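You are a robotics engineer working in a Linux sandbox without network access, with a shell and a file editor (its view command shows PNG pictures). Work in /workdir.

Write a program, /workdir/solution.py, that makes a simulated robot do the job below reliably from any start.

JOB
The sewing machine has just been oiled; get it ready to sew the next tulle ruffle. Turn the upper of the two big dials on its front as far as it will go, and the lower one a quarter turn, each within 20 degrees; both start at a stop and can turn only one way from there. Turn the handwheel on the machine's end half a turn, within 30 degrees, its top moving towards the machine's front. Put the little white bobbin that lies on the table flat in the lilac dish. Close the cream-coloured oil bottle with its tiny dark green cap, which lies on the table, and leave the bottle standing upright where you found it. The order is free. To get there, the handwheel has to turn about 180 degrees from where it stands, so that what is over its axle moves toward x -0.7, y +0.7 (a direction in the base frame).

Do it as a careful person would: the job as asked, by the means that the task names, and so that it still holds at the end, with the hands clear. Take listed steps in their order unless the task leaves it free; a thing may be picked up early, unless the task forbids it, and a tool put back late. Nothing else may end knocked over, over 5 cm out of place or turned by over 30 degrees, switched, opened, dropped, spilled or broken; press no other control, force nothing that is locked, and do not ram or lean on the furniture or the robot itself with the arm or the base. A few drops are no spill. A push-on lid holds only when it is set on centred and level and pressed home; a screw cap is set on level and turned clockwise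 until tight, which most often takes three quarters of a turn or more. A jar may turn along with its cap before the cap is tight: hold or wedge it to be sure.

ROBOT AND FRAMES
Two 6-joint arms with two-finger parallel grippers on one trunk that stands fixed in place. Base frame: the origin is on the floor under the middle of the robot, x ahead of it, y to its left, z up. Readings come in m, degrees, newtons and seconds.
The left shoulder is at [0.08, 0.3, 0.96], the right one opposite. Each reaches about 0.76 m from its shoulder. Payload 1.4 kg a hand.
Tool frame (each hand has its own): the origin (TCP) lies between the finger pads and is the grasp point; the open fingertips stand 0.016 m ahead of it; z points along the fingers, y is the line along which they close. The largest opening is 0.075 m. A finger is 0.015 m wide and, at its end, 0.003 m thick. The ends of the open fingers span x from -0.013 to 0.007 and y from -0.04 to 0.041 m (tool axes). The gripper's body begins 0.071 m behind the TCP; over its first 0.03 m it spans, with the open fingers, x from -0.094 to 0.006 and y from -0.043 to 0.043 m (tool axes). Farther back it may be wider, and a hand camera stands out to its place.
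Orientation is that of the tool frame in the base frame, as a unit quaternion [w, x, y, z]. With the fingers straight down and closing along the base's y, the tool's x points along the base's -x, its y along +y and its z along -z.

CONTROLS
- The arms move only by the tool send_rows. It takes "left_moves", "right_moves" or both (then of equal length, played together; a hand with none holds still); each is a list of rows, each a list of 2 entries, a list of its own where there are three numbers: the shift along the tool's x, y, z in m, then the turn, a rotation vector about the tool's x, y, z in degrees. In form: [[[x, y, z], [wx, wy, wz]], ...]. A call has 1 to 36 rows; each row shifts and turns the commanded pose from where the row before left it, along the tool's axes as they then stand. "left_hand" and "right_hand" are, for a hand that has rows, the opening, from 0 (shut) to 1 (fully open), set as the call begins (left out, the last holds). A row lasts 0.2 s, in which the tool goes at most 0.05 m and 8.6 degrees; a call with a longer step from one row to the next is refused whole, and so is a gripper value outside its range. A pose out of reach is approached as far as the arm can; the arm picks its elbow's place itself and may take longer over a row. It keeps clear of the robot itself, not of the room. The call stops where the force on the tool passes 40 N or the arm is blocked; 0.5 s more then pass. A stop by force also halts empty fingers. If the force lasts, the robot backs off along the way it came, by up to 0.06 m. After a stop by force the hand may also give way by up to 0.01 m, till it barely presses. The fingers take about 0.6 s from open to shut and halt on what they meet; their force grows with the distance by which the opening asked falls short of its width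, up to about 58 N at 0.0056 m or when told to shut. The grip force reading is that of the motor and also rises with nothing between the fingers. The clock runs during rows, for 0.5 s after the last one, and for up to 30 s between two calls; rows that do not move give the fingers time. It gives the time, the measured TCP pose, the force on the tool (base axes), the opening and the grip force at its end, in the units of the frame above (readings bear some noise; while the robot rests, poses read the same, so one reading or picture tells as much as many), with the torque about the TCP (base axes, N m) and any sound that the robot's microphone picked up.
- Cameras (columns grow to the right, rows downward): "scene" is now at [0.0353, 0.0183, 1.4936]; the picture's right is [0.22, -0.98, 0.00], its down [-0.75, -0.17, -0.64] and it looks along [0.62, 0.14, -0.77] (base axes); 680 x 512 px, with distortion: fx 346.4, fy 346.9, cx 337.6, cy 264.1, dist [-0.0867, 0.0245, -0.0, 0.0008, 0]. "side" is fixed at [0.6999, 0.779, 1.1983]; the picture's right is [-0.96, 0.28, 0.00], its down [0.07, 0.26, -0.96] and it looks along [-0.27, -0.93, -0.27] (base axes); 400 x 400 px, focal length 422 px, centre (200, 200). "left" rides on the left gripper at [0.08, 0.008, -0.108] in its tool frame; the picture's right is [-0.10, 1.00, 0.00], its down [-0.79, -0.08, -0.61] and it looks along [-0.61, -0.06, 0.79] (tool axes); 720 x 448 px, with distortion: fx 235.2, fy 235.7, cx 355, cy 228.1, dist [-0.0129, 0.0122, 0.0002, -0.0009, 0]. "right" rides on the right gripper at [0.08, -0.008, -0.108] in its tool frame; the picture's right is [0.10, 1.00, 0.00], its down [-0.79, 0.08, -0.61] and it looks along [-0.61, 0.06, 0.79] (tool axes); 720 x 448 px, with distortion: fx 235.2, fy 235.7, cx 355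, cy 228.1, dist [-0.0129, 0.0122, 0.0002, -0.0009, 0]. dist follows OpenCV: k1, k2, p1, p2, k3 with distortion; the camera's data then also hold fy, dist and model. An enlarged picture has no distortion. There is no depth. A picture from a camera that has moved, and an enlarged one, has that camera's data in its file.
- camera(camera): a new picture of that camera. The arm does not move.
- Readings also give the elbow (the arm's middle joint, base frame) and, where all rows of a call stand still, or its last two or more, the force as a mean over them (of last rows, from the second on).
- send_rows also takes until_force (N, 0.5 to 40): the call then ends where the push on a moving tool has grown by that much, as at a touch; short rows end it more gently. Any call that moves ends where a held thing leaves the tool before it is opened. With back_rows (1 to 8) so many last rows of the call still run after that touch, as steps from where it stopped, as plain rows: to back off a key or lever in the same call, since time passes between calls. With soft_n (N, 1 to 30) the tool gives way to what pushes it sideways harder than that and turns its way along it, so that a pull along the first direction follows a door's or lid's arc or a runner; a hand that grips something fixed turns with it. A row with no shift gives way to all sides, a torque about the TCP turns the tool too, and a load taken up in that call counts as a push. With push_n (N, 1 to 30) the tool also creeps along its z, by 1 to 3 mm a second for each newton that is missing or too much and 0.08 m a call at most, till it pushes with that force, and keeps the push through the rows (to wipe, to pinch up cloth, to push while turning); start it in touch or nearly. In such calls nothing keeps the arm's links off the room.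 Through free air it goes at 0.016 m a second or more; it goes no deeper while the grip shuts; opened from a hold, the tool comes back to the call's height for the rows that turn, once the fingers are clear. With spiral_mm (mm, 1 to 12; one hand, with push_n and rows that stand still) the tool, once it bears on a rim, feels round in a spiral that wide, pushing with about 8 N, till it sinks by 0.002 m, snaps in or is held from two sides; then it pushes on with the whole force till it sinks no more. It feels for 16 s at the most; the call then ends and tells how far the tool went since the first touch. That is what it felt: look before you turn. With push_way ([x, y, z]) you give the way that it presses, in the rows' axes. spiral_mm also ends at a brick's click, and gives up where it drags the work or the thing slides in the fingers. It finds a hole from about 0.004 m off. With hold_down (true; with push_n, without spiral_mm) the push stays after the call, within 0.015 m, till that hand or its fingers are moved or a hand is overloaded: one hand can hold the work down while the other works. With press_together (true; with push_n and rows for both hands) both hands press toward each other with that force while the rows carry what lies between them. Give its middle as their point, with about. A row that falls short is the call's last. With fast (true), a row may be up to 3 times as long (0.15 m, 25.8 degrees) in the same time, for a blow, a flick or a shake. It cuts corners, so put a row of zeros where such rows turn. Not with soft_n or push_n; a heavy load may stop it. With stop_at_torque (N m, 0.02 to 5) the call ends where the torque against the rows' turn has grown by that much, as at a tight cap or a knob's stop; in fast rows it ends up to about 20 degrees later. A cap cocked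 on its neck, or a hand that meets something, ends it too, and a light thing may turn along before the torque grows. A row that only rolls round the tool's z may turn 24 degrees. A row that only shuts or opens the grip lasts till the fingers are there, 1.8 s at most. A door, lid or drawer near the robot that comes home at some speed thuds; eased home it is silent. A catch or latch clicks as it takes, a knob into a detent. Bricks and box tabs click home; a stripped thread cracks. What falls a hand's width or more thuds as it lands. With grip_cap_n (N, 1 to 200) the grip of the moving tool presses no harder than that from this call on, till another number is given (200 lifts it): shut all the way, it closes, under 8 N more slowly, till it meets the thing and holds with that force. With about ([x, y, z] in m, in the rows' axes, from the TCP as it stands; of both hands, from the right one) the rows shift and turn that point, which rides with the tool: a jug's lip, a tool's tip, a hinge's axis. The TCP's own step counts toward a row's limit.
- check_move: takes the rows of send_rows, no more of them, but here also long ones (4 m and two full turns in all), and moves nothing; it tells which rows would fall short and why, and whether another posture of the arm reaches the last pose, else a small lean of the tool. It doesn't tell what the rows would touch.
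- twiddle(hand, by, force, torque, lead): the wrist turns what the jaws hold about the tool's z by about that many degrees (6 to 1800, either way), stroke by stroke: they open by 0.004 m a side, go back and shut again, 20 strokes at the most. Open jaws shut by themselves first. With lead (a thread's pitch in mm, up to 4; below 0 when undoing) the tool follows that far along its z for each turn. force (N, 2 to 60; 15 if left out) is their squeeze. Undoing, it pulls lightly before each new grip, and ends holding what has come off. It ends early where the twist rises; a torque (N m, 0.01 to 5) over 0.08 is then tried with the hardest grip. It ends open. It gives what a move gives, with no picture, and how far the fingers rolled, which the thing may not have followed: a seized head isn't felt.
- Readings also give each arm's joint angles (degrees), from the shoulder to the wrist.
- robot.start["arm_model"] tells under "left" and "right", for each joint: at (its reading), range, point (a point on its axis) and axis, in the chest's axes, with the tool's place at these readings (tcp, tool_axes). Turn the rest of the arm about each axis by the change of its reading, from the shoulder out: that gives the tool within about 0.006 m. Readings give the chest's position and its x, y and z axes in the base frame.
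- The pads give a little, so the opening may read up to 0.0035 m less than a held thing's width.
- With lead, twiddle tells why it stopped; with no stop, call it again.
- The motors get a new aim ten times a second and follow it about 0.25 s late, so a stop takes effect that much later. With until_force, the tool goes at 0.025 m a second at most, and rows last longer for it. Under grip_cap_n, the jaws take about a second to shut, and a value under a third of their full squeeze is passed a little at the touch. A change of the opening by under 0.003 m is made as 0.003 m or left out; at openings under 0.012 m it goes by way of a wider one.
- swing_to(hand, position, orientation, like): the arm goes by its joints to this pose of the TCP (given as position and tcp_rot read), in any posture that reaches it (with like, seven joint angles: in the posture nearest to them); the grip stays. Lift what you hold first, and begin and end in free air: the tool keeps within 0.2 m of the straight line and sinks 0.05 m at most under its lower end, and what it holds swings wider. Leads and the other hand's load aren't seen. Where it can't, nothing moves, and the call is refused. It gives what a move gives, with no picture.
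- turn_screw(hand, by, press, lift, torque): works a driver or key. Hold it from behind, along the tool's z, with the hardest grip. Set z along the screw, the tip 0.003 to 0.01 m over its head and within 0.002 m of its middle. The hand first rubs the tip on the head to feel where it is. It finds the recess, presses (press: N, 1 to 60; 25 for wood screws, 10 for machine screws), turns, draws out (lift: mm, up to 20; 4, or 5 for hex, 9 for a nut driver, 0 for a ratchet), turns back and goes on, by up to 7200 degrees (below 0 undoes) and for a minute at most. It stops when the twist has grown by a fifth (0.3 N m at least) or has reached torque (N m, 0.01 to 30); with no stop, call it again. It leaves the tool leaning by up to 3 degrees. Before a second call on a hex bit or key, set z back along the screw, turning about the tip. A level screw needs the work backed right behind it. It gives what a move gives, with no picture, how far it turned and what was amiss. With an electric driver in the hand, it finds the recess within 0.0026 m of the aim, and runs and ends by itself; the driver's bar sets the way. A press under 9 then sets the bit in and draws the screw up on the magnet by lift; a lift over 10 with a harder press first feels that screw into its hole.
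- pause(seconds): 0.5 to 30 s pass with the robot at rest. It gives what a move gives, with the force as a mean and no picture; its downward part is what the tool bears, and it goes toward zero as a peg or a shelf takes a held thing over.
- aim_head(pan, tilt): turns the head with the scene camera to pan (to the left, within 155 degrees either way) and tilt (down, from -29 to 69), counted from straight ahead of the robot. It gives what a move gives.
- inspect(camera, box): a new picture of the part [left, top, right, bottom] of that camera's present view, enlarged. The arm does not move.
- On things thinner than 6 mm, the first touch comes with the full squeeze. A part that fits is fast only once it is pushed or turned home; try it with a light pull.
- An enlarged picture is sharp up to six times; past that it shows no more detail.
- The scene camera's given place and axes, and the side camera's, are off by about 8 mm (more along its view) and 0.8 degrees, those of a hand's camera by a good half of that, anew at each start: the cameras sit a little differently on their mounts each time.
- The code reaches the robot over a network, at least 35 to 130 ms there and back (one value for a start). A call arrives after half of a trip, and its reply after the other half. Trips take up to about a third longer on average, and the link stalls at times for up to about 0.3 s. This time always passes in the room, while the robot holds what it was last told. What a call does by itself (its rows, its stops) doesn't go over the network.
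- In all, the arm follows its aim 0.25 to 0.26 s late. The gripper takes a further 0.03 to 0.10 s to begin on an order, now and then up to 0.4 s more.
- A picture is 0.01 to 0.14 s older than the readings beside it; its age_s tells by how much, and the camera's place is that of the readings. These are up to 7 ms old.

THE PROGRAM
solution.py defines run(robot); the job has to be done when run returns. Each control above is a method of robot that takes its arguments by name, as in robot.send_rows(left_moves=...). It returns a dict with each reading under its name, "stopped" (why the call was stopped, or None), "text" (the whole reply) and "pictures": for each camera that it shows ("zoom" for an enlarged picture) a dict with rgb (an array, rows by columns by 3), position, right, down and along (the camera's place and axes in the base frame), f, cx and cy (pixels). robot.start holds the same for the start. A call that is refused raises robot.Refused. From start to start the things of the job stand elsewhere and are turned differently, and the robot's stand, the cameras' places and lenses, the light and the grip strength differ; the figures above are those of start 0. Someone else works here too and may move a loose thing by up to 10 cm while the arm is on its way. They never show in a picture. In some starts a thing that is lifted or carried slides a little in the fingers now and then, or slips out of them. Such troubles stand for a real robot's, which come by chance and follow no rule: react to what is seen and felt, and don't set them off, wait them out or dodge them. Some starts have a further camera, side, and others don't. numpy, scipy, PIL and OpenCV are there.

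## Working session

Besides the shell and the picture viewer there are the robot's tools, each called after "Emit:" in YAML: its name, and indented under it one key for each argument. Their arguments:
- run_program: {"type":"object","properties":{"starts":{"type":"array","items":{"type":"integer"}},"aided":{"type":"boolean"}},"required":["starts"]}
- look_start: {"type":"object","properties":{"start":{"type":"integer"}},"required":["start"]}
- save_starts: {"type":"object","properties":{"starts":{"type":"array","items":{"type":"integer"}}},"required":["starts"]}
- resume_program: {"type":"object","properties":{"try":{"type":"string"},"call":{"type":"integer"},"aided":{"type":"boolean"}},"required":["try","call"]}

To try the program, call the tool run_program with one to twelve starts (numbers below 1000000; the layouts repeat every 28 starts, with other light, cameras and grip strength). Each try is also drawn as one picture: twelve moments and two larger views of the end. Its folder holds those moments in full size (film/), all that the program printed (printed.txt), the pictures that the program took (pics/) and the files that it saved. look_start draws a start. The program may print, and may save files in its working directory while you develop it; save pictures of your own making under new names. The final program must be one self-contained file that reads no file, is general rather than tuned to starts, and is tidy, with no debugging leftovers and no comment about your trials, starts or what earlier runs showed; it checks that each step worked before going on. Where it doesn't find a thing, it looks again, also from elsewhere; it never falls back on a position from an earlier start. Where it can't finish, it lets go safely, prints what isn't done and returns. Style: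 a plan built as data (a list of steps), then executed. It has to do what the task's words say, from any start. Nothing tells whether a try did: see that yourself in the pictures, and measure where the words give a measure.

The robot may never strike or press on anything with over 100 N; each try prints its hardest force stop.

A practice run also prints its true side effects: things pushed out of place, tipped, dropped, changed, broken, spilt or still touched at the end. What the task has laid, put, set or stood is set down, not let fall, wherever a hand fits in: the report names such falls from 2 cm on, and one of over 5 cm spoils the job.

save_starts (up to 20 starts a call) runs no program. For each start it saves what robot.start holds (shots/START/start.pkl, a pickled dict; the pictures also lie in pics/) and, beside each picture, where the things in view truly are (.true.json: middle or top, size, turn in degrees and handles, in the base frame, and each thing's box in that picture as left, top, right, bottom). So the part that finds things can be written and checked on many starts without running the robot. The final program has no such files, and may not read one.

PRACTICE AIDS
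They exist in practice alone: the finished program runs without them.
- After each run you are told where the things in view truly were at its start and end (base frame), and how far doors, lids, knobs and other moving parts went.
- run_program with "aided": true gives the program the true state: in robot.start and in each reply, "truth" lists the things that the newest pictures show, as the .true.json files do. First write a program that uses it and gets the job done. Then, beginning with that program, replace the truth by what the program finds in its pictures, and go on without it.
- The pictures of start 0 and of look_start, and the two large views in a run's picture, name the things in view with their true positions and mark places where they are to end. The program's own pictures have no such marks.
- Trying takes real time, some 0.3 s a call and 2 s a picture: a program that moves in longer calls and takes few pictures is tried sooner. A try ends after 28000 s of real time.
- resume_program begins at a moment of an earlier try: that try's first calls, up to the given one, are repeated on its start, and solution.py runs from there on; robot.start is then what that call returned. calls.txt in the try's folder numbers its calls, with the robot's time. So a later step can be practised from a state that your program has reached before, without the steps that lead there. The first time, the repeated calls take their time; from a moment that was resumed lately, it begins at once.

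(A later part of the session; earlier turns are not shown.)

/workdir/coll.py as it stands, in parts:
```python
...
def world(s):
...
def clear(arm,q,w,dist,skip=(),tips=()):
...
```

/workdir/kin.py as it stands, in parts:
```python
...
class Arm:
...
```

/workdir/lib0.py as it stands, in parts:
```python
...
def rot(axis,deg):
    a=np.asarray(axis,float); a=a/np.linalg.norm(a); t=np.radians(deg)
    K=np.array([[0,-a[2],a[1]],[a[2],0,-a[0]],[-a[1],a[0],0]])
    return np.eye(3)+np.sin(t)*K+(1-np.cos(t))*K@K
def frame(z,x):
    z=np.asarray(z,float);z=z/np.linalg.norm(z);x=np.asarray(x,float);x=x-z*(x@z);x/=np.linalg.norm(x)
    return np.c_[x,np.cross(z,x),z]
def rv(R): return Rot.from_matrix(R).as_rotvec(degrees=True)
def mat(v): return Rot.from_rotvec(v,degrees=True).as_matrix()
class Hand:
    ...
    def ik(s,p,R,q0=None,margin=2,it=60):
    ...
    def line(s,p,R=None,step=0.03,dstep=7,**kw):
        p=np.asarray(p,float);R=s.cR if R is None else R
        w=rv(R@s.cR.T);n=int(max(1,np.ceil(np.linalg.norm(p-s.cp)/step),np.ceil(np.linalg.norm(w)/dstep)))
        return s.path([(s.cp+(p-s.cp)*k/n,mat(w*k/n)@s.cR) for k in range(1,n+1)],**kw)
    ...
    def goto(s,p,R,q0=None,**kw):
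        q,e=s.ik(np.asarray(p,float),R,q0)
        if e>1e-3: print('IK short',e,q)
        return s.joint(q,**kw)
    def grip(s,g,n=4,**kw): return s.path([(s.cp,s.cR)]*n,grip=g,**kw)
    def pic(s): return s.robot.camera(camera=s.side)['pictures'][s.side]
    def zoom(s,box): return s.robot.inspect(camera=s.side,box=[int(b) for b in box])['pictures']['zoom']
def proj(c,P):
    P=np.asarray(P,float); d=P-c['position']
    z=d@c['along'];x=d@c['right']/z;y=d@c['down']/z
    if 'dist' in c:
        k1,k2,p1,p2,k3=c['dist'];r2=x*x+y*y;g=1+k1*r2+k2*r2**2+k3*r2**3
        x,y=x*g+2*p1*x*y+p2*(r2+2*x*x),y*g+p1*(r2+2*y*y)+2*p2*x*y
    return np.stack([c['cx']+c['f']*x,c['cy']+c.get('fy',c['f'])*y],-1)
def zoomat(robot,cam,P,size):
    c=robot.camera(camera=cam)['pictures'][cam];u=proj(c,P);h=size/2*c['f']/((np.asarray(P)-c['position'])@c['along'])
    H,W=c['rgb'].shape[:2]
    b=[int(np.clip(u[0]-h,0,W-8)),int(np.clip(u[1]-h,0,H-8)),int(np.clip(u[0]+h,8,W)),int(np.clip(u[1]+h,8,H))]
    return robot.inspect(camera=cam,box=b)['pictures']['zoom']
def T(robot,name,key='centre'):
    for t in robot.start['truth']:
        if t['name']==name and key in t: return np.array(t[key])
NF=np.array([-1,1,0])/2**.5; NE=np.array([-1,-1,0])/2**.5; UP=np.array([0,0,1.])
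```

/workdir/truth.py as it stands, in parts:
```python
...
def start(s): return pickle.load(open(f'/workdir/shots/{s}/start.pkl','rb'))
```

```bash
cd /workdir; cat > t3.py <<'E'
from coll import *
np.set_printoptions(precision=3,suppress=True,linewidth=200)
st=start(0); L=Arm(st,'left'); Rr=Arm(st,'right')
for s in [0,1,26]:
    W,dist,d=world(s); print('start',s)
    for nm,arm,c,a in [('wheel',Rr,W(.02,0,.964),NE),('wheel',L,W(.02,0,.964),NE)]:
        print('        ',' '.join('%6d'%r for r in range(-180,180,15)))
        for tilt in (-75,-60,-45,-30,-15,0,15,30,45,60):
            out=[]
            for roll in range(-180,180,15):
                R=rot(a,roll)@frame(-a*np.cos(np.radians(tilt))-UP*np.sin(np.radians(tilt)),-UP)
                for q6 in (0,-90,90):
                    q,e=arm.ik(c,R,[0,50,80,-30,70,q6],margin=4,it=30)
                    if e<1e-3: break
                cl,k=clear(arm,q,.075,dist,tips=(nm,))
                out.append('%6s'%('%.0f%s'%(cl*1000,k[:2]+k[-1]) if e<1e-3 else '.'))
            print('L' if arm is L else 'R','%6d'%tilt,' '.join(out))
E
python3 t3.py
```

```text
start 0
           -180   -165   -150   -135   -120   -105    -90    -75    -60    -45    -30    -15      0     15     30     45     60     75     90    105    120    135    150    165
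R    -75      .      .      .      .      .      .      .      .      .      .      .      .      .      .      .      .      .      .      .      .      .      .      .      .
R    -60      .      .      .      .      .      .   8boy   9boy      .      .      .      .      .      .      .      .      .      .      .      .      .      .      .      .
R    -45      .      .      .      .      .   6boy   6boy   3sp1 -19oil      .      .      .      .      .      .      .      .      .      .      .      .      .      .      .
R    -30      .      .      .      .      . -12sp1 -10sp0 -13sp1 -16sp1 -25sp0      .      .      .      .      .      .      .      .      .      .      .      .      .      .
R    -15      .      .      .      .      . -38sp0 -39sp0 -38sp0 -38sp0 -38sp0 -38sp0 -38sp0 -37sp0 -37sp0 -37sp0 -37sp0 -36sp0 -36sp0 -36sp0 -36sp0      .      .      .      .
R      0      .      .      .      .      .      .      .      .      .      .      .      .      .  -8sp0 -11sp0 -24sp1 -22sp1 -16sp1 -15sp1 -14sp0      .      .      .      .
R     15      .      .      .      .      .      .      .      .      .      .      .      .      .      .      . -26sp1 -32sp1 -36sp1 -38sp1 -25sp1      .      .      .      .
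R     30      .      .      .      .      .      .      .      .      .      .      .      .      .      .      .      .      .  -4sp1  -5sp1  -4sp1      .      .      .      .
R     45      .      .      .      .      .      .      .      .      .      .      .      .      .      .      .      .      .      .      .      .      .      .      .      .
R     60      .      .      .      .      .      .      .      .      .      .      .      .      .      .      .      .      .      .      .      .      .      .      .      .
           -180   -165   -150   -135   -120   -105    -90    -75    -60    -45    -30    -15      0     15     30     45     60     75     90    105    120    135    150    165
L    -75      .      .      .      .      .      .  11boy      .      .      .      .      .      .      .      .      .      .      .      .      .      .      .      .      .
L    -60      .      .      .      .      .      .      .      .      .      .      .      .      .      .      .      .      .      .      .      .      .      .      .      .
L    -45      .      .      .      .      .      .      .      .      .      .      .      .      .      .      .      .      .      .      .      .      .      .      .      .
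L    -30      .      .      .      .      .      .      .      .      .      .      .      .      .      .      .      .      .      .      .      .      .      .      .      .
L    -15      .      .      .      .      .      .      .      .      .      .      .      .      .      .      .      .      .      .      .      .      .      .      .      .
L      0      .      .      .      .      .      .      .      .      .      .      .      .      .      .      .      .      .      .      .      .      .      .      .      .
L     15      .      .      .      .      .      .      .      .      .      .      .      .      .      .      .      .      .      .      .      .      .      .      .      .
L     30      .      .      .      .      .      .      .      .      .      .      .      .      .      .      .      .      .      .      .      .      .      .      .      .
L     45      .      .      .      .      .      .      .      .      .      .      .      .      .      .      .      .      .      .  -1sp0      .      .      .      .      .
L     60      .      .      .      .      .      .      .      .      .      .      .      .      .      .      .      .      .      .  -6boy      .      .      .      .      .
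start 1
           -180   -165   -150   -135   -120   -105    -90    -75    -60    -45    -30    -15      0     15     30     45     60     75     90    105    120    135    150    165
R    -75      .      .      .      .      .      .      .      .      .      .      .      .      .      .      .      .      .      .      .      .      .      .      .      .
R    -60      .      .      .      .      .      .   8boy -31oil -49oil      .      .      .      .      .      .      .      .      .      .      .      .      .      .      .
R    -45      .      .      .      .      .   6boy   6boy   2oil -12oil -15oil      .      .      . -65sp0 -66sp0 -55sp0 -48sp1 -41sp1 -39sp1      .      .      .      .      .
R    -30      .      .      .      .      . -12sp1 -10sp0 -14sp1 -22sp0 -29sp0 -38sp0 -45sp0 -53sp0 -60sp0 -61sp0 -54sp0 -51sp0 -51sp0 -50sp0 -37sp0      .      .      .      .
R    -15      .      .      .      .      . -38sp0 -38sp0 -38sp0 -38sp0 -38sp0 -38sp0 -38sp0 -37sp0 -37sp0 -37sp0 -37sp0 -36sp0 -36sp0 -36sp0 -36sp0      .      .      .      .
R      0      .      .      .      .      . -49sp0 -50sp0 -49sp0 -40sp0 -31sp0 -22sp0 -15sp0 -10sp0  -8sp0 -11sp0 -24sp1 -22sp1 -16sp1 -15sp1 -14sp0      .      .      .      .
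R     15      .      .      .      .      . -44sp1 -42sp1 -31sp0 -11sp1  -2sp1   3sp1   4sp0   3sp1  -9sp1 -18sp1 -26sp1 -33sp1 -36sp1 -38sp1 -25sp1      .      .      .      .
R     30      .      .      .      .      .      .      .      .      .      .      .      .      .      .   1sp0  -1sp1  -3sp1  -4sp1  -5sp1 -11oil      .      .      .      .
R     45      .      .      .      .      .      .      .      .      .      .      .      .      .      .      .      .      .      .      .      .      .      .      .      .
R     60      .      .      .      .      .      .      .      .      .      .      .      .      .      .      .      .      .      .      .      .      .      .      .      .
           -180   -165   -150   -135   -120   -105    -90    -75    -60    -45    -30    -15      0     15     30     45     60     75     90    105    120    135    150    165
L    -75      .      .  11boy  11boy  11boy  11boy  11boy      .      .      .      .      .      .      .      .      .      .      .      .      .      .      .      .      .
L    -60      .  -4sp1   8sp1   8boy   8boy   8boy   8boy   8boy      .      .      .      .      .      .      .      .      .      .      .      .      .      .      .      .
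L    -45      . -11sp1 -11sp1  -5sp1   3sp1   6boy   6boy   3sp1      .      .      .      .      .      .      .      .      .      .      .      .      .      .      .      .
L    -30 -11sp1 -15sp1 -17sp1 -18sp1 -16sp1 -12sp1 -10sp0 -13sp1 -18oil      .      .      .      .      .      .      .      .      .      .      .      .      .      .      .
L    -15      .      .      . -38sp0 -38sp0 -38sp0 -38sp0 -38sp0 -38sp0 -38sp0 -38sp0      .      .      .      .      .      .      .      .      .      .      .      .      .
L      0      .      .      .      .      . -42sp0 -43sp0 -42sp0 -37sp0 -27sp0 -17sp0  -6sp0  -6sp0  -8sp0 -12sp0 -24sp1 -22sp1 -16sp1 -15sp1 -14sp0      .      .      .      .
L     15      .      .      .      .      .      .      .      .      .      .      .      .   3sp1  -9sp1 -18sp1 -26sp1 -33sp1 -36sp1 -38sp1 -25sp1 -15oil      .      .      .
L     30      .      .      .      .      .      .      .      .      .      .      .      .      .  -2sp0   0sp0  -1sp1  -3sp1  -4sp1  -5sp1  -4sp1      .      .      .      .
L     45      .      .      .      .      .      .      .      .      .      .      .      .      .  -5sp0  -5sp0  -4sp0  -2sp0  -1sp0  -1sp0      .      .      .      .      .
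L     60      .      .      .      .      .      .      .      .      .      .      .      .      .      .  -6boy  -6boy  -6boy  -6boy  -6boy      .      .      .      .      .
start 26
           -180   -165   -150   -135   -120   -105    -90    -75    -60    -45    -30    -15      0     15     30     45     60     75     90    105    120    135    150    165
R    -75      .      .      .      .      .      .  11boy      .      .      .      .      .      .      .      .      .      .      .      .      .      .      .      .      .
R    -60      .      .      .      .      .      .   8boy      .      .      .      .      .      .      .      .      .      .      .      .      .      .      .      .      .
R    -45      .      .      .      .      .   6boy   6boy   3sp1      .      .      .      .      .      .      .      .      .      . -40sp0      .      .      .      .      .
R    -30      .      .      .      .      . -12sp1 -10sp0 -13sp1 -16sp1      .      .      .      .      .      .      .      . -47sp0 -46sp0 -35sp0      .      .      .      .
R    -15      .      .      .      .      . -38sp0 -39sp0 -38sp0 -38sp0 -38sp0 -38sp0 -38sp0 -37sp0 -37sp0 -37sp0 -37sp0 -36sp0 -36sp0 -36sp0 -36sp0      .      .      .      .
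R      0      .      .      .      .      . -44sp0 -45sp0 -44sp0 -39sp0 -29sp0 -20sp0 -12sp0  -6sp0  -8sp0 -11sp0 -24sp1 -22sp1 -16sp1 -15sp1 -14sp0      .      .      .      .
R     15      .      .      .      .      . -44sp1 -42sp1 -33sp0 -11sp1  -2sp1   3sp1   4sp0   3sp1  -9sp1 -18sp1 -26sp1 -32sp1 -36sp1 -38sp1 -25sp1      .      .      .      .
R     30      .      .      .      .      .      . -41sp1 -13sp1  -9sp1  -5sp0  -6sp0  -6sp0  -4sp0  -2sp0   1sp0  -1sp1  -3sp1  -4sp1  -5sp1  -4sp1      .      .      .      .
R     45      .      .      .      .      .      . -34sp1 -16sp1      .      .      .      .  -4sp0  -5sp0  -5sp0  -4sp0  -2sp0  -1sp0  -1sp0  -1sp0      .      .      .      .
R     60      .      .      .      .      .      .      .      .      .      .      .      .      .      .      .      .  -6boy  -6boy  -6boy      .      .      .      .      .
           -180   -165   -150   -135   -120   -105    -90    -75    -60    -45    -30    -15      0     15     30     45     60     75     90    105    120    135    150    165
L    -75      .      .  11boy  11boy  11boy  11boy  11boy      .      .      .      .      .      .      .      .      .      .      .      .      .      .      .      .      .
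L    -60      .      .   8sp1   8boy   8boy   8boy   8boy   8boy      .      .      .      .      .      .      .      .      .      .      .      .      .      .      .      .
L    -45      .      . -11sp1  -5sp1   3sp1   6boy   6boy   3sp1      .      .      .      .      .      .      .      .      .      .      .      .      .      .      .      .
L    -30      .      . -17sp1 -18sp1 -16sp1 -12sp1 -10sp0 -13sp1 -16sp1      .      .      .      .      .      .      .      .      .      .      .      .      .      .      .
L    -15      .      . -38sp0 -38sp0 -38sp0 -38sp0 -38sp0 -38sp0 -38sp0 -38sp0 -38sp0      .      .      .      .      .      .      .      .      .      .      .      .      .
L      0      .      .      .      .      .      .      .      .      .      .      .      .      .      .      .      .      .      .      .      .      .      .      .      .
L     15      .      .      .      .      .      .      .      .      .      .      .      .      .      . -18sp1 -26sp1 -32sp1 -36sp1 -38sp1 -25sp1      .      .      .      .
L     30      .      .      .      .      .      .      .      .      .      .      .      .      .      .   1sp0  -1sp1  -3sp1  -4sp1  -5sp1  -4sp1      .      .      .      .
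L     45      .      .      .      .      .      .      .      .      .      .      .      .      .      .  -5sp0  -4sp0  -2sp0  -1sp0  -1sp0  -1sp0      .      .      .      .
L     60      .      .      .      .      .      .      .      .      .      .      .      .      .      .  -6boy  -6boy  -6boy  -6boy  -6boy      .      .      .      .      .
```

```bash
cd /workdir; cat > t4.py <<'E'
from coll import *
np.set_printoptions(precision=3,suppress=True,linewidth=200)
st=start(0); L=Arm(st,'left'); Rr=Arm(st,'right')
def ori(az,p):
    a,p=np.radians([az,p]);h=np.array([np.cos(a),np.sin(a),0])
    return frame(h*np.cos(p)-UP*np.sin(p),-h*np.sin(p)-UP*np.cos(p))
for s in [0,13,1,26]:
    W,dist,d=world(s); print('start',s,d['oil bottle cap']['centre'],d['machine oil bottle']['centre'])
    c=np.array(d['oil bottle cap']['centre'])
    for arm in (L,Rr):
        azs=range(-90,61,10)
        print('        ',' '.join('%6d'%r for r in azs))
        for pitch in (35,40,45,50,55,60,70,80,90):
            out=[]
            for az in azs:
                R=ori(az,pitch)
                q,e=arm.ik(c-R[:,2]*0.008+UP*0.002,R,[0,50,80,-30,70,0],margin=4,it=30)
                cl,k=clear(arm,q,.03,dist,tips=('table',))
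                out.append('%6s'%('%.0f%s'%(cl*1000,k[:2]+k[-1]) if e<1e-3 else '.'))
            if any(o.strip()!='.' for o in out): print('L' if arm is L else 'R','%6d'%pitch,' '.join(out))
print('wheel by fingertip')
for s in [0,1,26]:
    W,dist,d=world(s)
    for arm in (L,Rr):
        azs=range(-30,61,10)
        print('        ',' '.join('%6d'%r for r in azs))
        for pitch in (-10,0,10,20,30,40):
            out=[]
            for az in azs:
                R=ori(az,pitch);b=(9,'')
                for t in range(0,360,90):
                    c=W(.028,.025*np.sin(np.radians(t)),.964+.025*np.cos(np.radians(t)))
                    q,e=arm.ik(c-R[:,2]*0.016,R,[0,50,80,-30,70,0],margin=4,it=30)
                    if e>1e-3: b=None;break
                    b=min(b,clear(arm,q,.0,dist,tips=('wheel',)))
                out.append('%6s'%('%.0f%s'%(b[0]*1000,b[1][:2]+b[1][-1]) if b else '.'))
            if any(o.strip()!='.' for o in out): print('L' if arm is L else 'R','%6d'%pitch,' '.join(out))
E
python3 t4.py
```

```text
start 0 [0.665, -0.085, 0.757] [0.493, -0.135, 0.818]
            -90    -80    -70    -60    -50    -40    -30    -20    -10      0     10     20     30     40     50     60
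            -90    -80    -70    -60    -50    -40    -30    -20    -10      0     10     20     30     40     50     60
R     35      .      .      .      .      .      . -13tae -13tae -13tae -13tae -13oil -17sp0 -30sp0 -44sp0 -54sp0 -58sp0
R     40      .      .      .      .      .      .      .   1tae   1tae   1tae -12oil -22sp0 -41sp0 -56sp0 -43sp0 -48sp0
R     45      .      .      .      .      .      .      .   4sar   7sar   7sp0 -11oil -17sp0 -33sp0 -45sp0 -37sp0 -41sp0
R     50      .      .      .      .      .      .      .      .   9sar   7sp0  -9oil -15sp0 -24sp0 -33sp0 -37sp0      .
R     55      .      .      .      .      .      .      .      .      .      .      . -15sp0      .      .      .      .
start 13 [0.559, -0.049, 0.757] [0.468, -0.027, 0.818]
            -90    -80    -70    -60    -50    -40    -30    -20    -10      0     10     20     30     40     50     60
L     35 -31sar -31sar -31sar -31sar -23sar -21oil -23oil -33oil -38oil -26oil -23sp0 -32sp0      .      .      .      .
L     40 -27sar -27sar -27sar -27sar -23sar -17oil -17oil -31oil -32oil -24sp0 -31sp0 -38sp0      .      .      .      .
L     45 -14sar -14sar -14sar -14sar -14sar -11oil -12oil -20oil -22oil -33sp0 -46sp0 -52sp0      .      .      .      .
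L     50      .  -1sar  -1sar  -1sar  -4oil  -6oil  -5oil -18oil -18sp0 -34sp0 -50sp0      .      .      .      .      .
L     55      .  12sar  10oil   4oil   1oil   1oil  -5oil -17oil -22sp0 -35sp0 -38sp0      .      .      .      .      .
L     60      .      .      .   2sp1   1sp1   1sp1  -5oil -18oil -18oil      .      .      .      .      .      .      .
            -90    -80    -70    -60    -50    -40    -30    -20    -10      0     10     20     30     40     50     60
R     35      .      .      .      .      . -21oil -23oil -33oil -38oil -26oil -22oil -15oil -28sp0 -41sp0 -58sp0 -57sp0
R     40      .      .      .      .      . -17oil -17oil -31oil -32oil -21oil -17oil -15sp0 -34sp0 -50sp0 -46sp0 -47sp0
R     45      .      .      .      .      . -11oil -12oil -19oil -22oil -14oil -11oil -12sp0 -26sp0 -40sp0 -37sp0 -42sp0
R     50      .      .      .      .      .  -6oil  -5oil -18oil -18oil -10oil  -5oil -14sp0 -23sp0 -32sp0 -37sp0 -49sp0
R     55      .      .      .      .      .   1oil  -5oil -17oil -21oil  -9oil  -3sp0 -14sp0 -26sp0 -35sp0 -43sp0 -46sp0
R     60      .      .      .      .      .   3sp1  -5oil -18oil -18oil -10oil -13sp0 -17sp0 -20sp0 -25sp0 -32sp0 -37sp0
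R     70      .      .      .      .      .      .  -7sp1 -13oil -13oil  -8oil  -8sp0 -10sp0 -12sp0 -13sp0 -24sp0 -37sp0
start 1 [0.523, 0.057, 0.757] [0.407, 0.071, 0.818]
            -90    -80    -70    -60    -50    -40    -30    -20    -10      0     10     20     30     40     50     60
L     35 -31sar -31sar -31sar -31sar -22sar -13tae -13tae -14oil -25oil -22oil -17sp0 -27sp0 -38sp0 -46sp0 -47sp0      .
L     40 -27sar -27sar -27sar -27sar -22sar  -3sar  -0sar  -7oil -24oil -21sp0 -32sp0 -39sp0 -50sp0 -53sp0 -40sp0      .
L     45 -20whl -14sar -14sar -14sar -14sar  -2sar   3sar  -5oil -26oil -27sp0 -46sp0 -54sp0 -53sp0 -42sp0 -44sp0      .
L     50 -11whl  -1sar  -1sar  -1sar  -1sar   5sar   6sar  -5oil -23oil -28sp0 -44sp0 -47sp0 -39sp0 -32sp0 -36sp0 -48sp0
L     55   0whl  10whl  11sp0   9sp0   7sp0   7sp0   9sar  -4oil -23oil -28sp0 -36sp0 -31sp0 -25sp0 -35sp0 -43sp0 -47sp0
L     60   8sp1   7sp0   5sp0   3sp1   1sp1   3sp1   2sp1  -7oil -26oil -18oil -19sp0 -18sp1 -23sp1 -29sp1 -35sp1 -42sp1
L     70 -12sp1 -12sp1 -13sp1 -14sp1 -16sp1 -18sp1 -21sp1 -25sp1 -33oil -32sp1 -36sp1 -39sp1 -43sp1 -46sp1 -48sp1 -50sp1
L     80 -47sp1 -45sp1 -42sp1 -40sp1 -39sp1 -37sp1 -35sp1 -33sp1 -31sp1 -29sp1 -27sp1 -25sp1 -23sp1 -22sp1 -29sp0 -43sp0
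L     90      .      .      .      .      .      .      .      .      .      .      .      .      .      . -30sp0 -39sp0
            -90    -80    -70    -60    -50    -40    -30    -20    -10      0     10     20     30     40     50     60
R     35      .      .      .      .      .      . -13tae -14oil -25oil -22oil -13tae -13tae -21sp0 -35sp0 -51sp0 -57sp0
R     40      .      .      .      .      .      .  -0sar  -7oil -24oil -17oil  -2oil  -7sp0 -25sp0 -42sp0 -54sp0 -47sp0
R     45      .      .      .      .      .      .      .  -5oil -26oil -18oil   0sp0 -12sp0 -22sp0 -35sp0 -43sp0 -41sp0
R     50      .      .      .      .      .      .      .  -5oil -23oil -17oil  -3sp0 -13sp0 -23sp0 -32sp0 -36sp0 -48sp0
R     55      .      .      .      .      .      .      .  -4oil -23oil -17oil  -7sp0 -14sp0 -25sp0 -35sp0 -43sp0 -47sp0
R     60      .      .      .      .      .      .      .      . -26oil -18oil -18sp0 -20sp0 -23sp0 -26sp0 -32sp0 -37sp0
start 26 [0.488, -0.049, 0.757] [0.31, -0.076, 0.818]
            -90    -80    -70    -60    -50    -40    -30    -20    -10      0     10     20     30     40     50     60
L     35 -31sar -31sar -31sar -31sar -23sar -13tae -13tae -13tae -13tae -13tae -27sp0 -38sp0 -48sp0      .      .      .
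L     40 -27sar -27sar -27sar -27sar -23sar  -4sar  -0sar   1tae -10sp0 -24sp0 -29sp0 -36sp0 -45sp0      .      .      .
L     45 -14sar -14sar -14sar -14sar -14sar  -3sar   3sar  -0sp0 -18sp0 -38sp0 -44sp0 -50sp0 -58sp0      .      .      .
L     50  -1sar  -1sar  -1sar  -1sar  -1sar   4sar   6sar  -7sp0 -22sp0 -39sp0 -55sp0 -52sp0 -45sp0      .      .      .
L     55  12sar  12sar  11sp0   9sp0   7sp0   8sp0  -2sp0 -14sp0 -26sp0 -39sp0 -40sp0 -37sp0 -31sp0      .      .      .
L     60   8sp1   7sp0   5sp0   2sp1   1sp1  -0sp1  -5sp0 -14sp0 -22sp0 -25sp0 -24sp0 -21sp0 -18sp0      .      .      .
L     70 -23sp1 -23sp1 -23sp1 -25sp1 -26sp1 -29sp1 -32sp1 -35sp1 -39sp1 -42sp1 -44sp1 -45sp1      .      .      .      .
            -90    -80    -70    -60    -50    -40    -30    -20    -10      0     10     20     30     40     50     60
R     35      .      .      .      . -23sar -13tae -13tae -13tae -13tae -13tae -17oil -13tae -26sp0 -39sp0 -56sp0 -57sp0
R     40      .      .      . -27sar -23sar  -4sar  -0sar   1tae   1tae  -7oil -17oil -11sp0 -31sp0 -48sp0 -48sp0 -47sp0
R     45      .      .      . -14sar -14sar  -3sar   3sar   4sar   6sar  -6oil -15oil -12sp0 -23sp0 -37sp0 -37sp0 -42sp0
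R     50      .      .      .  -1sar  -1sar   4sar   6sar   7sar   8sar  -4oil -12oil -14sp0 -23sp0 -32sp0 -37sp0 -49sp0
R     55      .      .  10boy   8sp0   7sp0   8sp0   9sar   9sp1   3sp0  -1oil  -8oil -14sp0 -26sp0 -35sp0 -43sp0 -46sp0
R     60      .      .   3whl   2sp1   1sp1   3sp1   4sp1   5sp0  -4sp0 -10sp0 -15sp0 -18sp0 -21sp0 -25sp0 -32sp0 -37sp0
R     70      . -10sp0 -12sp0 -12sp1 -12sp1 -10sp1  -6sp1  -2sp1  -1sp0  -5sp0  -8sp0 -11sp0 -13sp0 -14sp0 -24sp0 -37sp0
R     80      . -24sp0 -25sp0 -20sp1 -26sp1 -22sp1 -16sp1  -8sp1   0sp1  -0whl  -2whl  -3whl  -5sp0 -17sp0 -30sp0 -43sp0
R     90      . -34sp0 -25sp1 -29sp1 -39sp1 -33sp1 -25sp1 -14sp1 -16sp0 -26sp0      .      .      .      .      . -39sp0
wheel by fingertip
            -30    -20    -10      0     10     20     30     40     50     60
L    -10   2whl   9whl      .      .      .      .      .      .      .      .
            -30    -20    -10      0     10     20     30     40     50     60
R    -10      .      .  19whl  24boy  20oil  -9sp0 -36sp0 -39sp0 -42sp0      .
R      0      .      .      .  24boy  21sp1   3sp0 -18sp0 -31sp0      .      .
R     10      .      .      .      .  22sp1   8sp1  -9sp0      .      .      .
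            -30    -20    -10      0     10     20     30     40     50     60
L    -10   2whl   9whl  19whl  24boy  21sp1  -9sp0 -36sp0      .      .      .
L      0   2whl   9whl  19whl  24boy  21sp1   3sp0 -18sp0 -31sp0      .      .
L     10   3whl   9whl  18whl  24boy  22sp1   8sp1  -9sp0 -13sp1      .      .
L     20   5whl   9whl  17whl  24boy  25boy  11sp0 -14sp0 -19sp0      .      .
L     30   1boy  10whl  16whl  20whl  24whl   9sp0 -16sp0      .      .      .
L     40   3boy  10boy  12whl  14whl  17whl  10sp0      .      .      .      .
            -30    -20    -10      0     10     20     30     40     50     60
R    -10      .      .  -0oil   1oil  12oil  -9sp0 -36sp0 -39sp0 -41sp0 -35sp1
R      0      .      .  19whl  24boy  21sp1   3sp0 -18sp0 -31sp0 -31sp0 -36sp1
R     10      .      .      .  24boy  22sp1   8sp1  -9sp0 -13sp1 -33sp1 -41sp1
R     20      .      .      .      .  25boy  11sp0 -14sp0 -19sp0 -20sp0 -34sp1
R     30      .      .      .      .      .      .      . -21sp0      .      .
            -30    -20    -10      0     10     20     30     40     50     60
L    -10   2whl   9whl  19whl  24boy  21sp1  -9sp0      .      .      .      .
L      0   2whl   9whl  19whl  24boy  21sp1   3sp0 -18sp0      .      .      .
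L     10   3whl   9whl  18whl  24boy  22sp1   8sp1  -9sp0      .      .      .
L     20   5whl   9whl  17whl  24boy  25boy  11sp0 -14sp0      .      .      .
L     30   1boy  10whl  16whl  20whl  24whl   9sp0      .      .      .      .
L     40   3boy  10boy  12whl  14whl  17whl      .      .      .      .      .
            -30    -20    -10      0     10     20     30     40     50     60
R    -10      .   9whl  19whl  17oil   9oil  -9sp0 -36sp0 -39sp0 -41sp0 -35sp1
R      0   2whl   9whl  19whl  24boy  21sp1   3sp0 -18sp0 -31sp0 -31sp0 -36sp1
R     10   3whl   9whl  18whl  24boy  22sp1   8sp1  -9sp0 -13sp1 -33sp1 -41sp1
R     20      .   9whl  17whl  24boy  25boy  11sp0 -14sp0 -19sp0 -20sp0 -34sp1
R     30      .  10whl  16whl  20whl  24whl   9sp0 -16sp0 -21sp0 -23sp0 -28sp1
R     40      .      .      .  14whl  17whl  10sp0 -15sp0 -21sp0 -20sp0 -20sp1
```

```bash
cd /workdir; cat >> lib0.py <<'E'
def ori(az,p):
    a,p=np.radians([az,p]);h=np.array([np.cos(a),np.sin(a),0])
    return frame(h*np.cos(p)-UP*np.sin(p),-h*np.sin(p)-UP*np.cos(p))
def settle(H,p,R,n=5,tol=0.0007):
    for i in range(n):
        e=p-H.p;w=rv(R@H.R.T)
        print('   settle',(e*1000).round(1),w.round(1))
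        if np.linalg.norm(e)<tol: break
        H.line(H.cp+e,mat(w)@H.cR)
def hzoom(H,P,size):
    s=H.robot.start;c=dict(s['pictures'][H.side]);R0=Rot.from_quat(s[H.side+'_tcp_rot'],scalar_first=True).as_matrix();M=H.R@R0.T
    c['position']=H.p+M@(c['position']-s[H.side+'_position'])
    for k in('right','down','along'): c[k]=M@c[k]
    u=proj(c,P);h=size/2*c['f']/((np.asarray(P)-c['position'])@c['along'])
    return H.zoom([np.clip(u[0]-h,0,712),np.clip(u[1]-h,0,440),np.clip(u[0]+h,8,720),np.clip(u[1]+h,8,448)])
E
cat > e2.py <<'E'
def run(robot):
    L=Hand(robot,'left');Rr=Hand(robot,'right')
    o=T(robot,'handwheel','pivot')*[1,1,0];W=lambda e,f,z:o+e*NE+f*NF+z*UP
    Rr.goto([0.42,-0.3,1.1],ori(0,0))
    Rr.pic();Rr.zoom([270,160,450,250])
    L.goto([0.42,0.3,1.1],ori(0,0))
    L.pic();L.zoom([270,160,450,250])
    robot.aim_head(pan=0,tilt=48)
    zoomat(robot,'scene',W(.2,-.03,.87),0.35)
    zoomat(robot,'side',W(.2,-.03,.87),0.3)
    p=W(-.068,.16,.971);R=ori(-45,10)
    L.goto(p,R);settle(L,p,R)
    L.pic();hzoom(L,W(-.068,.085,.93),.2);hzoom(L,W(-.068,.085,.975),.09);hzoom(L,W(-.068,.085,.88),.1)
    p=W(-.066,.13,.89);R=ori(-45,15)
    L.goto(p,R);settle(L,p,R)
    L.pic();hzoom(L,W(-.068,.085,.93),.2);hzoom(L,W(-.068,.085,.88),.1)
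    for d in ([0,0,.002],[0,0,-.002],[0.002,0,0],[-.002,0,0],[0,.002,0],[0,-.002,0]):
        p=p+d;settle(L,p,R,8)
    L.goto(W(-.066,.2,1.0),ori(-45,15))
    L.goto([0.6,0.1,1.02],ori(-70,40));L.pic();hzoom(L,W(.2,-.03,.87),0.3)
    L.goto([0.42,0.3,1.1],ori(0,0))
    Rr.goto([0.5,-0.1,1.1],ori(5,10))
    Rr.pic()
    Rr.goto([0.6,-0.04,1.06],ori(5,10))
    p=W(.028,0,.975)-ori(5,0)[:,2]*.08;R=ori(5,0)
    Rr.goto(p,R);settle(Rr,p,R);Rr.pic();hzoom(Rr,W(0,.03,.93),.2);hzoom(Rr,W(0.028,0,.964),.1)
    Rr.grip(0);Rr.pic()
    p=W(.028,0,.964+.022)-R[:,2]*.03
    Rr.line(p);settle(Rr,p,R);Rr.pic()
    zoomat(robot,'scene',W(.028,0,.964),0.15)
E
cat lib0.py e2.py > solution.py
```

```text
(no output)
```

Emit:
run_program:
  starts: [0]
  aided: true

```text
start 0: the program ran to its end; ended at 62 s after 80 calls; force stops 0; side effects: none; picture: runs/005_start0/film.png
truly, at the start (base frame, m): stitch length dial middle [0.772, 0.103, 0.971], turned to 0.0 degrees (shut 0.0, open 180.0); stitch pattern dial middle [0.77, 0.101, 0.873], turned to 0.0 degrees (shut 0.0, open 180.0); handwheel middle [0.769, -0.012, 0.964], turned to 0.0 degrees (shut 0.0, open 360.0); wound bobbin middle [0.441, 0.151, 0.756], turned -2.0 degrees; lilac dish top [0.396, 0.071, 0.754], turned -142.0 degrees; machine oil bottle middle [0.493, -0.135, 0.818], turned 40.0 degrees; starch spray bottle middle [0.627, -0.172, 0.865], turned 173.0 degrees; lilac dish middle [0.396, 0.071, 0.761], turned -142.0 degrees; starch spray trigger middle [0.63, -0.15, 0.94], turned to -0.0 degrees (shut 0.0, open 22.0); gathered tulle ruffle middle [0.681, 0.338, 0.78], its own corners [[0.586, 0.308, 0.751], [0.715, 0.427, 0.786], [0.722, 0.435, 0.812], [0.605, 0.328, 0.816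]], 44% lying open; starch spray bottle middle [0.709, -0.169, 0.865], turned 177.0 degrees; starch spray trigger middle [0.71, -0.148, 0.94], turned to -0.0 degrees (shut 0.0, open 22.0); sewing machine plug middle [0.272, 0.06, 0.668], turned -45.0 degrees; oil bottle cap middle [0.665, -0.085, 0.757], turned -135.0 degrees; flowered saucer middle [0.639, 0.029, 0.764], turned -135.0 degrees; power switch middle [0.746, 0.027, 0.861], turned to 14.0 degrees (shut -14.0, open 14.0)
truly, at the end (base frame, m): stitch length dial middle [0.772, 0.103, 0.971], turned to 0.0 degrees (shut 0.0, open 180.0); stitch pattern dial middle [0.77, 0.101, 0.873], turned to 0.0 degrees (shut 0.0, open 180.0); handwheel middle [0.769, -0.012, 0.964], turned to 0.0 degrees (shut 0.0, open 360.0); wound bobbin middle [0.441, 0.151, 0.756], turned -2.0 degrees; lilac dish top [0.396, 0.071, 0.754], turned -142.0 degrees; machine oil bottle middle [0.493, -0.135, 0.818], turned 40.0 degrees; winder shaft middle [0.791, 0.041, 1.03], turned to -0.0 degrees (shut 0.0, open 360.0); bobbin winder middle [0.782, 0.05, 1.029], slid to 0.0 (shut 0.0, open 0.008); power switch middle [0.746, 0.027, 0.861], turned to 14.0 degrees (shut -14.0, open 14.0); starch spray trigger middle [0.71, -0.148, 0.94], turned to -0.0 degrees (shut 0.0, open 22.0); starch spray trigger middle [0.63, -0.15, 0.94], turned to -0.0 degrees (shut 0.0, open 22.0); thread spool middle [0.872, 0.054, 1.052], turned -135.0 degrees; starch spray bottle middle [0.709, -0.169, 0.865], turned 177.0 degrees; stitch width wheel middle [0.874, 0.146, 1.013], turned to -0.0 degrees (shut -50.0, open 50.0); sewing machine middle [0.899, 0.144, 0.919], turned -135.0 degrees; starch spray bottle middle [0.627, -0.172, 0.865],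 turned 173.0 degrees
truly, parts that move: stitch length dial turns from 0 (shut) to 180 (open) degrees: 0 at the start, 0 to 0 on the way, 0 at the end; stitch pattern dial turns from 0 (shut) to 180 (open) degrees: 0 at the start, 0 to 0 on the way, 0 at the end; handwheel turns from 0 (shut) to 360 (open) degrees: 0 at the start, 0 to 0 on the way, 0 at the end; starch spray trigger turns from 0 (shut) to 22 (open) degrees: -0 at the start, -0 to -0 on the way, -0 at the end; starch spray trigger turns from 0 (shut) to 22 (open) degrees: -0 at the start, -0 to -0 on the way, -0 at the end; power switch turns from -14 (shut) to 14 (open) degrees: 14 at the start, 14 to 14 on the way, 14 at the end; bobbin winder slides from 0 (shut) to 8 (open) mm: 0 at the start, 0 to 0 on the way, 0 at the end; winder shaft turns from 0 (shut) to 360 (open) degrees: -0 at the start, -0 to -0 on the way, -0 at the end
2] err mm [-0.3  0.2  4. ] deg [-0.1 -0.3 -0. ] q [  5.8  64.9  55.5 -11.4  52.5 -11.9] F [-8.1, 2.3, 1.4] T [-0.04, -0.01, -0.03] w 0.075 0.0  []
   settle [ 0.   0.5 -0.2] [-0.   0.1 -0.1]
 left t 45.6 p [0.6867 0.1857 0.9962] err mm [ 2.5 -1.4 -3.8] deg [-0.1  0.1  0.3] q [  1.   43.9  69.7  -3.3  48.1 -13.8] F [3.3, -0.8, -1.4] T [-0.01, -0.07, 0.06] w 0.075 0.0  []
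IK short 0.010178842801233396 [ 11.9537  64.5091   4.6693  77.4492  49.5233 -45.237 ]
 left t 47.4 p [0.5932 0.101  1.0131] err mm [ 1.3 -0.4 -2.2] deg [-0.5  0.4  0. ] q [ 11.8  56.5  21.9  68.3  49.1 -44.9] F [7.7, -1.9, 0.8] T [-0.04, 0.05, -0.04] w 0.075 0.1  []
 left t 50.7 p [0.4213 0.2975 1.1023] err mm [ 1.3 -2.5  2.3] deg [ 0.3  0.2 -0.5] q [  0.4 -34.4 145.2 -20.6  89.8  -0.3] F [1.3, -0.3, 3.7] T [0.01, 0.13, -0.08] w 0.075 0.1  []
 right t 52.9 p [ 0.4992 -0.1013  1.0995] err mm [-0.8 -1.3 -0.5] deg [ 0.1 -0.3  0.1] q [ 33.1  -0.8 113.5 -11.8 117.6   5.1] F [-2.6, -2.7, -1.0] T [0.0, -0.04, 0.07] w 0.075 0.0  []
 right t 54.4 p [ 0.5964 -0.0393  1.0629] err mm [-3.6  0.7  2.9] deg [-0.1 -0.1  0.1] q [ 33.   25.5  89.4 -13.8 117.4   5.1] F [-7.0, -4.5, -2.8] T [0.0, 0.03, 0.02] w 0.075 0.0  []
 right t 55.9 p [ 0.6765 -0.0265  0.9765] err mm [-2.9  1.3  1.5] deg [0.1 0.3 0.1] q [ 29.8  49.1  80.9 -39.8 114.7   0.2] F [-4.4, -1.6, 2.4] T [0.0, 0.11, 0.0] w 0.075 0.1  []
   settle [ 3.  -1.3 -1.5] [-0.1 -0.2 -0.1]
 right t 56.6 p [ 0.6796 -0.0276  0.976 ] err mm [-2.8  1.5  2.5] deg [0.1 0.3 0.2] q [ 29.6  49.7  80.1 -39.8 114.5   0.2] F [-4.5, -2.7, 1.1] T [0.04, 0.01, -0.03] w 0.075 0.2  []
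   settle [-0.1 -0.2 -1. ] [-0.1 -0.  -0.1]
 right t 57.4 p [ 0.6798 -0.0276  0.9751] err mm [-2.6  1.6  2.6] deg [0.2 0.3 0.3] q [ 29.6  49.8  80.1 -39.8 114.5   0.2] F [-5.9, -2.5, 0.6] T [0.01, 0.03, -0.03] w 0.075 0.1  []
   settle [-0.3 -0.2 -0.1] [-0.1 -0.1 -0.1]
 right t 59.5 p [ 0.6805 -0.0281  0.9751] err mm [-1.9  1.1  2.6] deg [0.1 0.  0.2] q [ 29.5  50.1  79.9 -40.2 114.6  -0.2] F [-3.5, -1.4, 0.9] T [-0.02, 0.05, -0.04] w 0.0 44.5  []
 right t 60.5 p [ 0.7273 -0.0202  0.9924] err mm [-2.   3.2  6.4] deg [ 0.4 -0.6  0.2] q [ 27.9  59.7  58.  -28.6 113.1  -0.2] F [-11.2, -5.6, 0.2] T [0.04, -0.1, 0.0] w 0.0 44.6  []
   settle [ 2.  -3.2 -6.4] [-0.3  0.9  0.1]
 right t 61.3 p [ 0.7293 -0.023   0.9857] err mm [-2.   3.6  6.1] deg [ 0.2 -0.7 -0.1] q [ 27.6  60.3  57.5 -27.8 112.8  -0.3] F [-7.2, -3.9, -0.1] T [0.02, -0.05, -0.01] w 0.0 44.4  []
   settle [ 0.  -0.4  0.3] [0.2 0.1 0.2]
```

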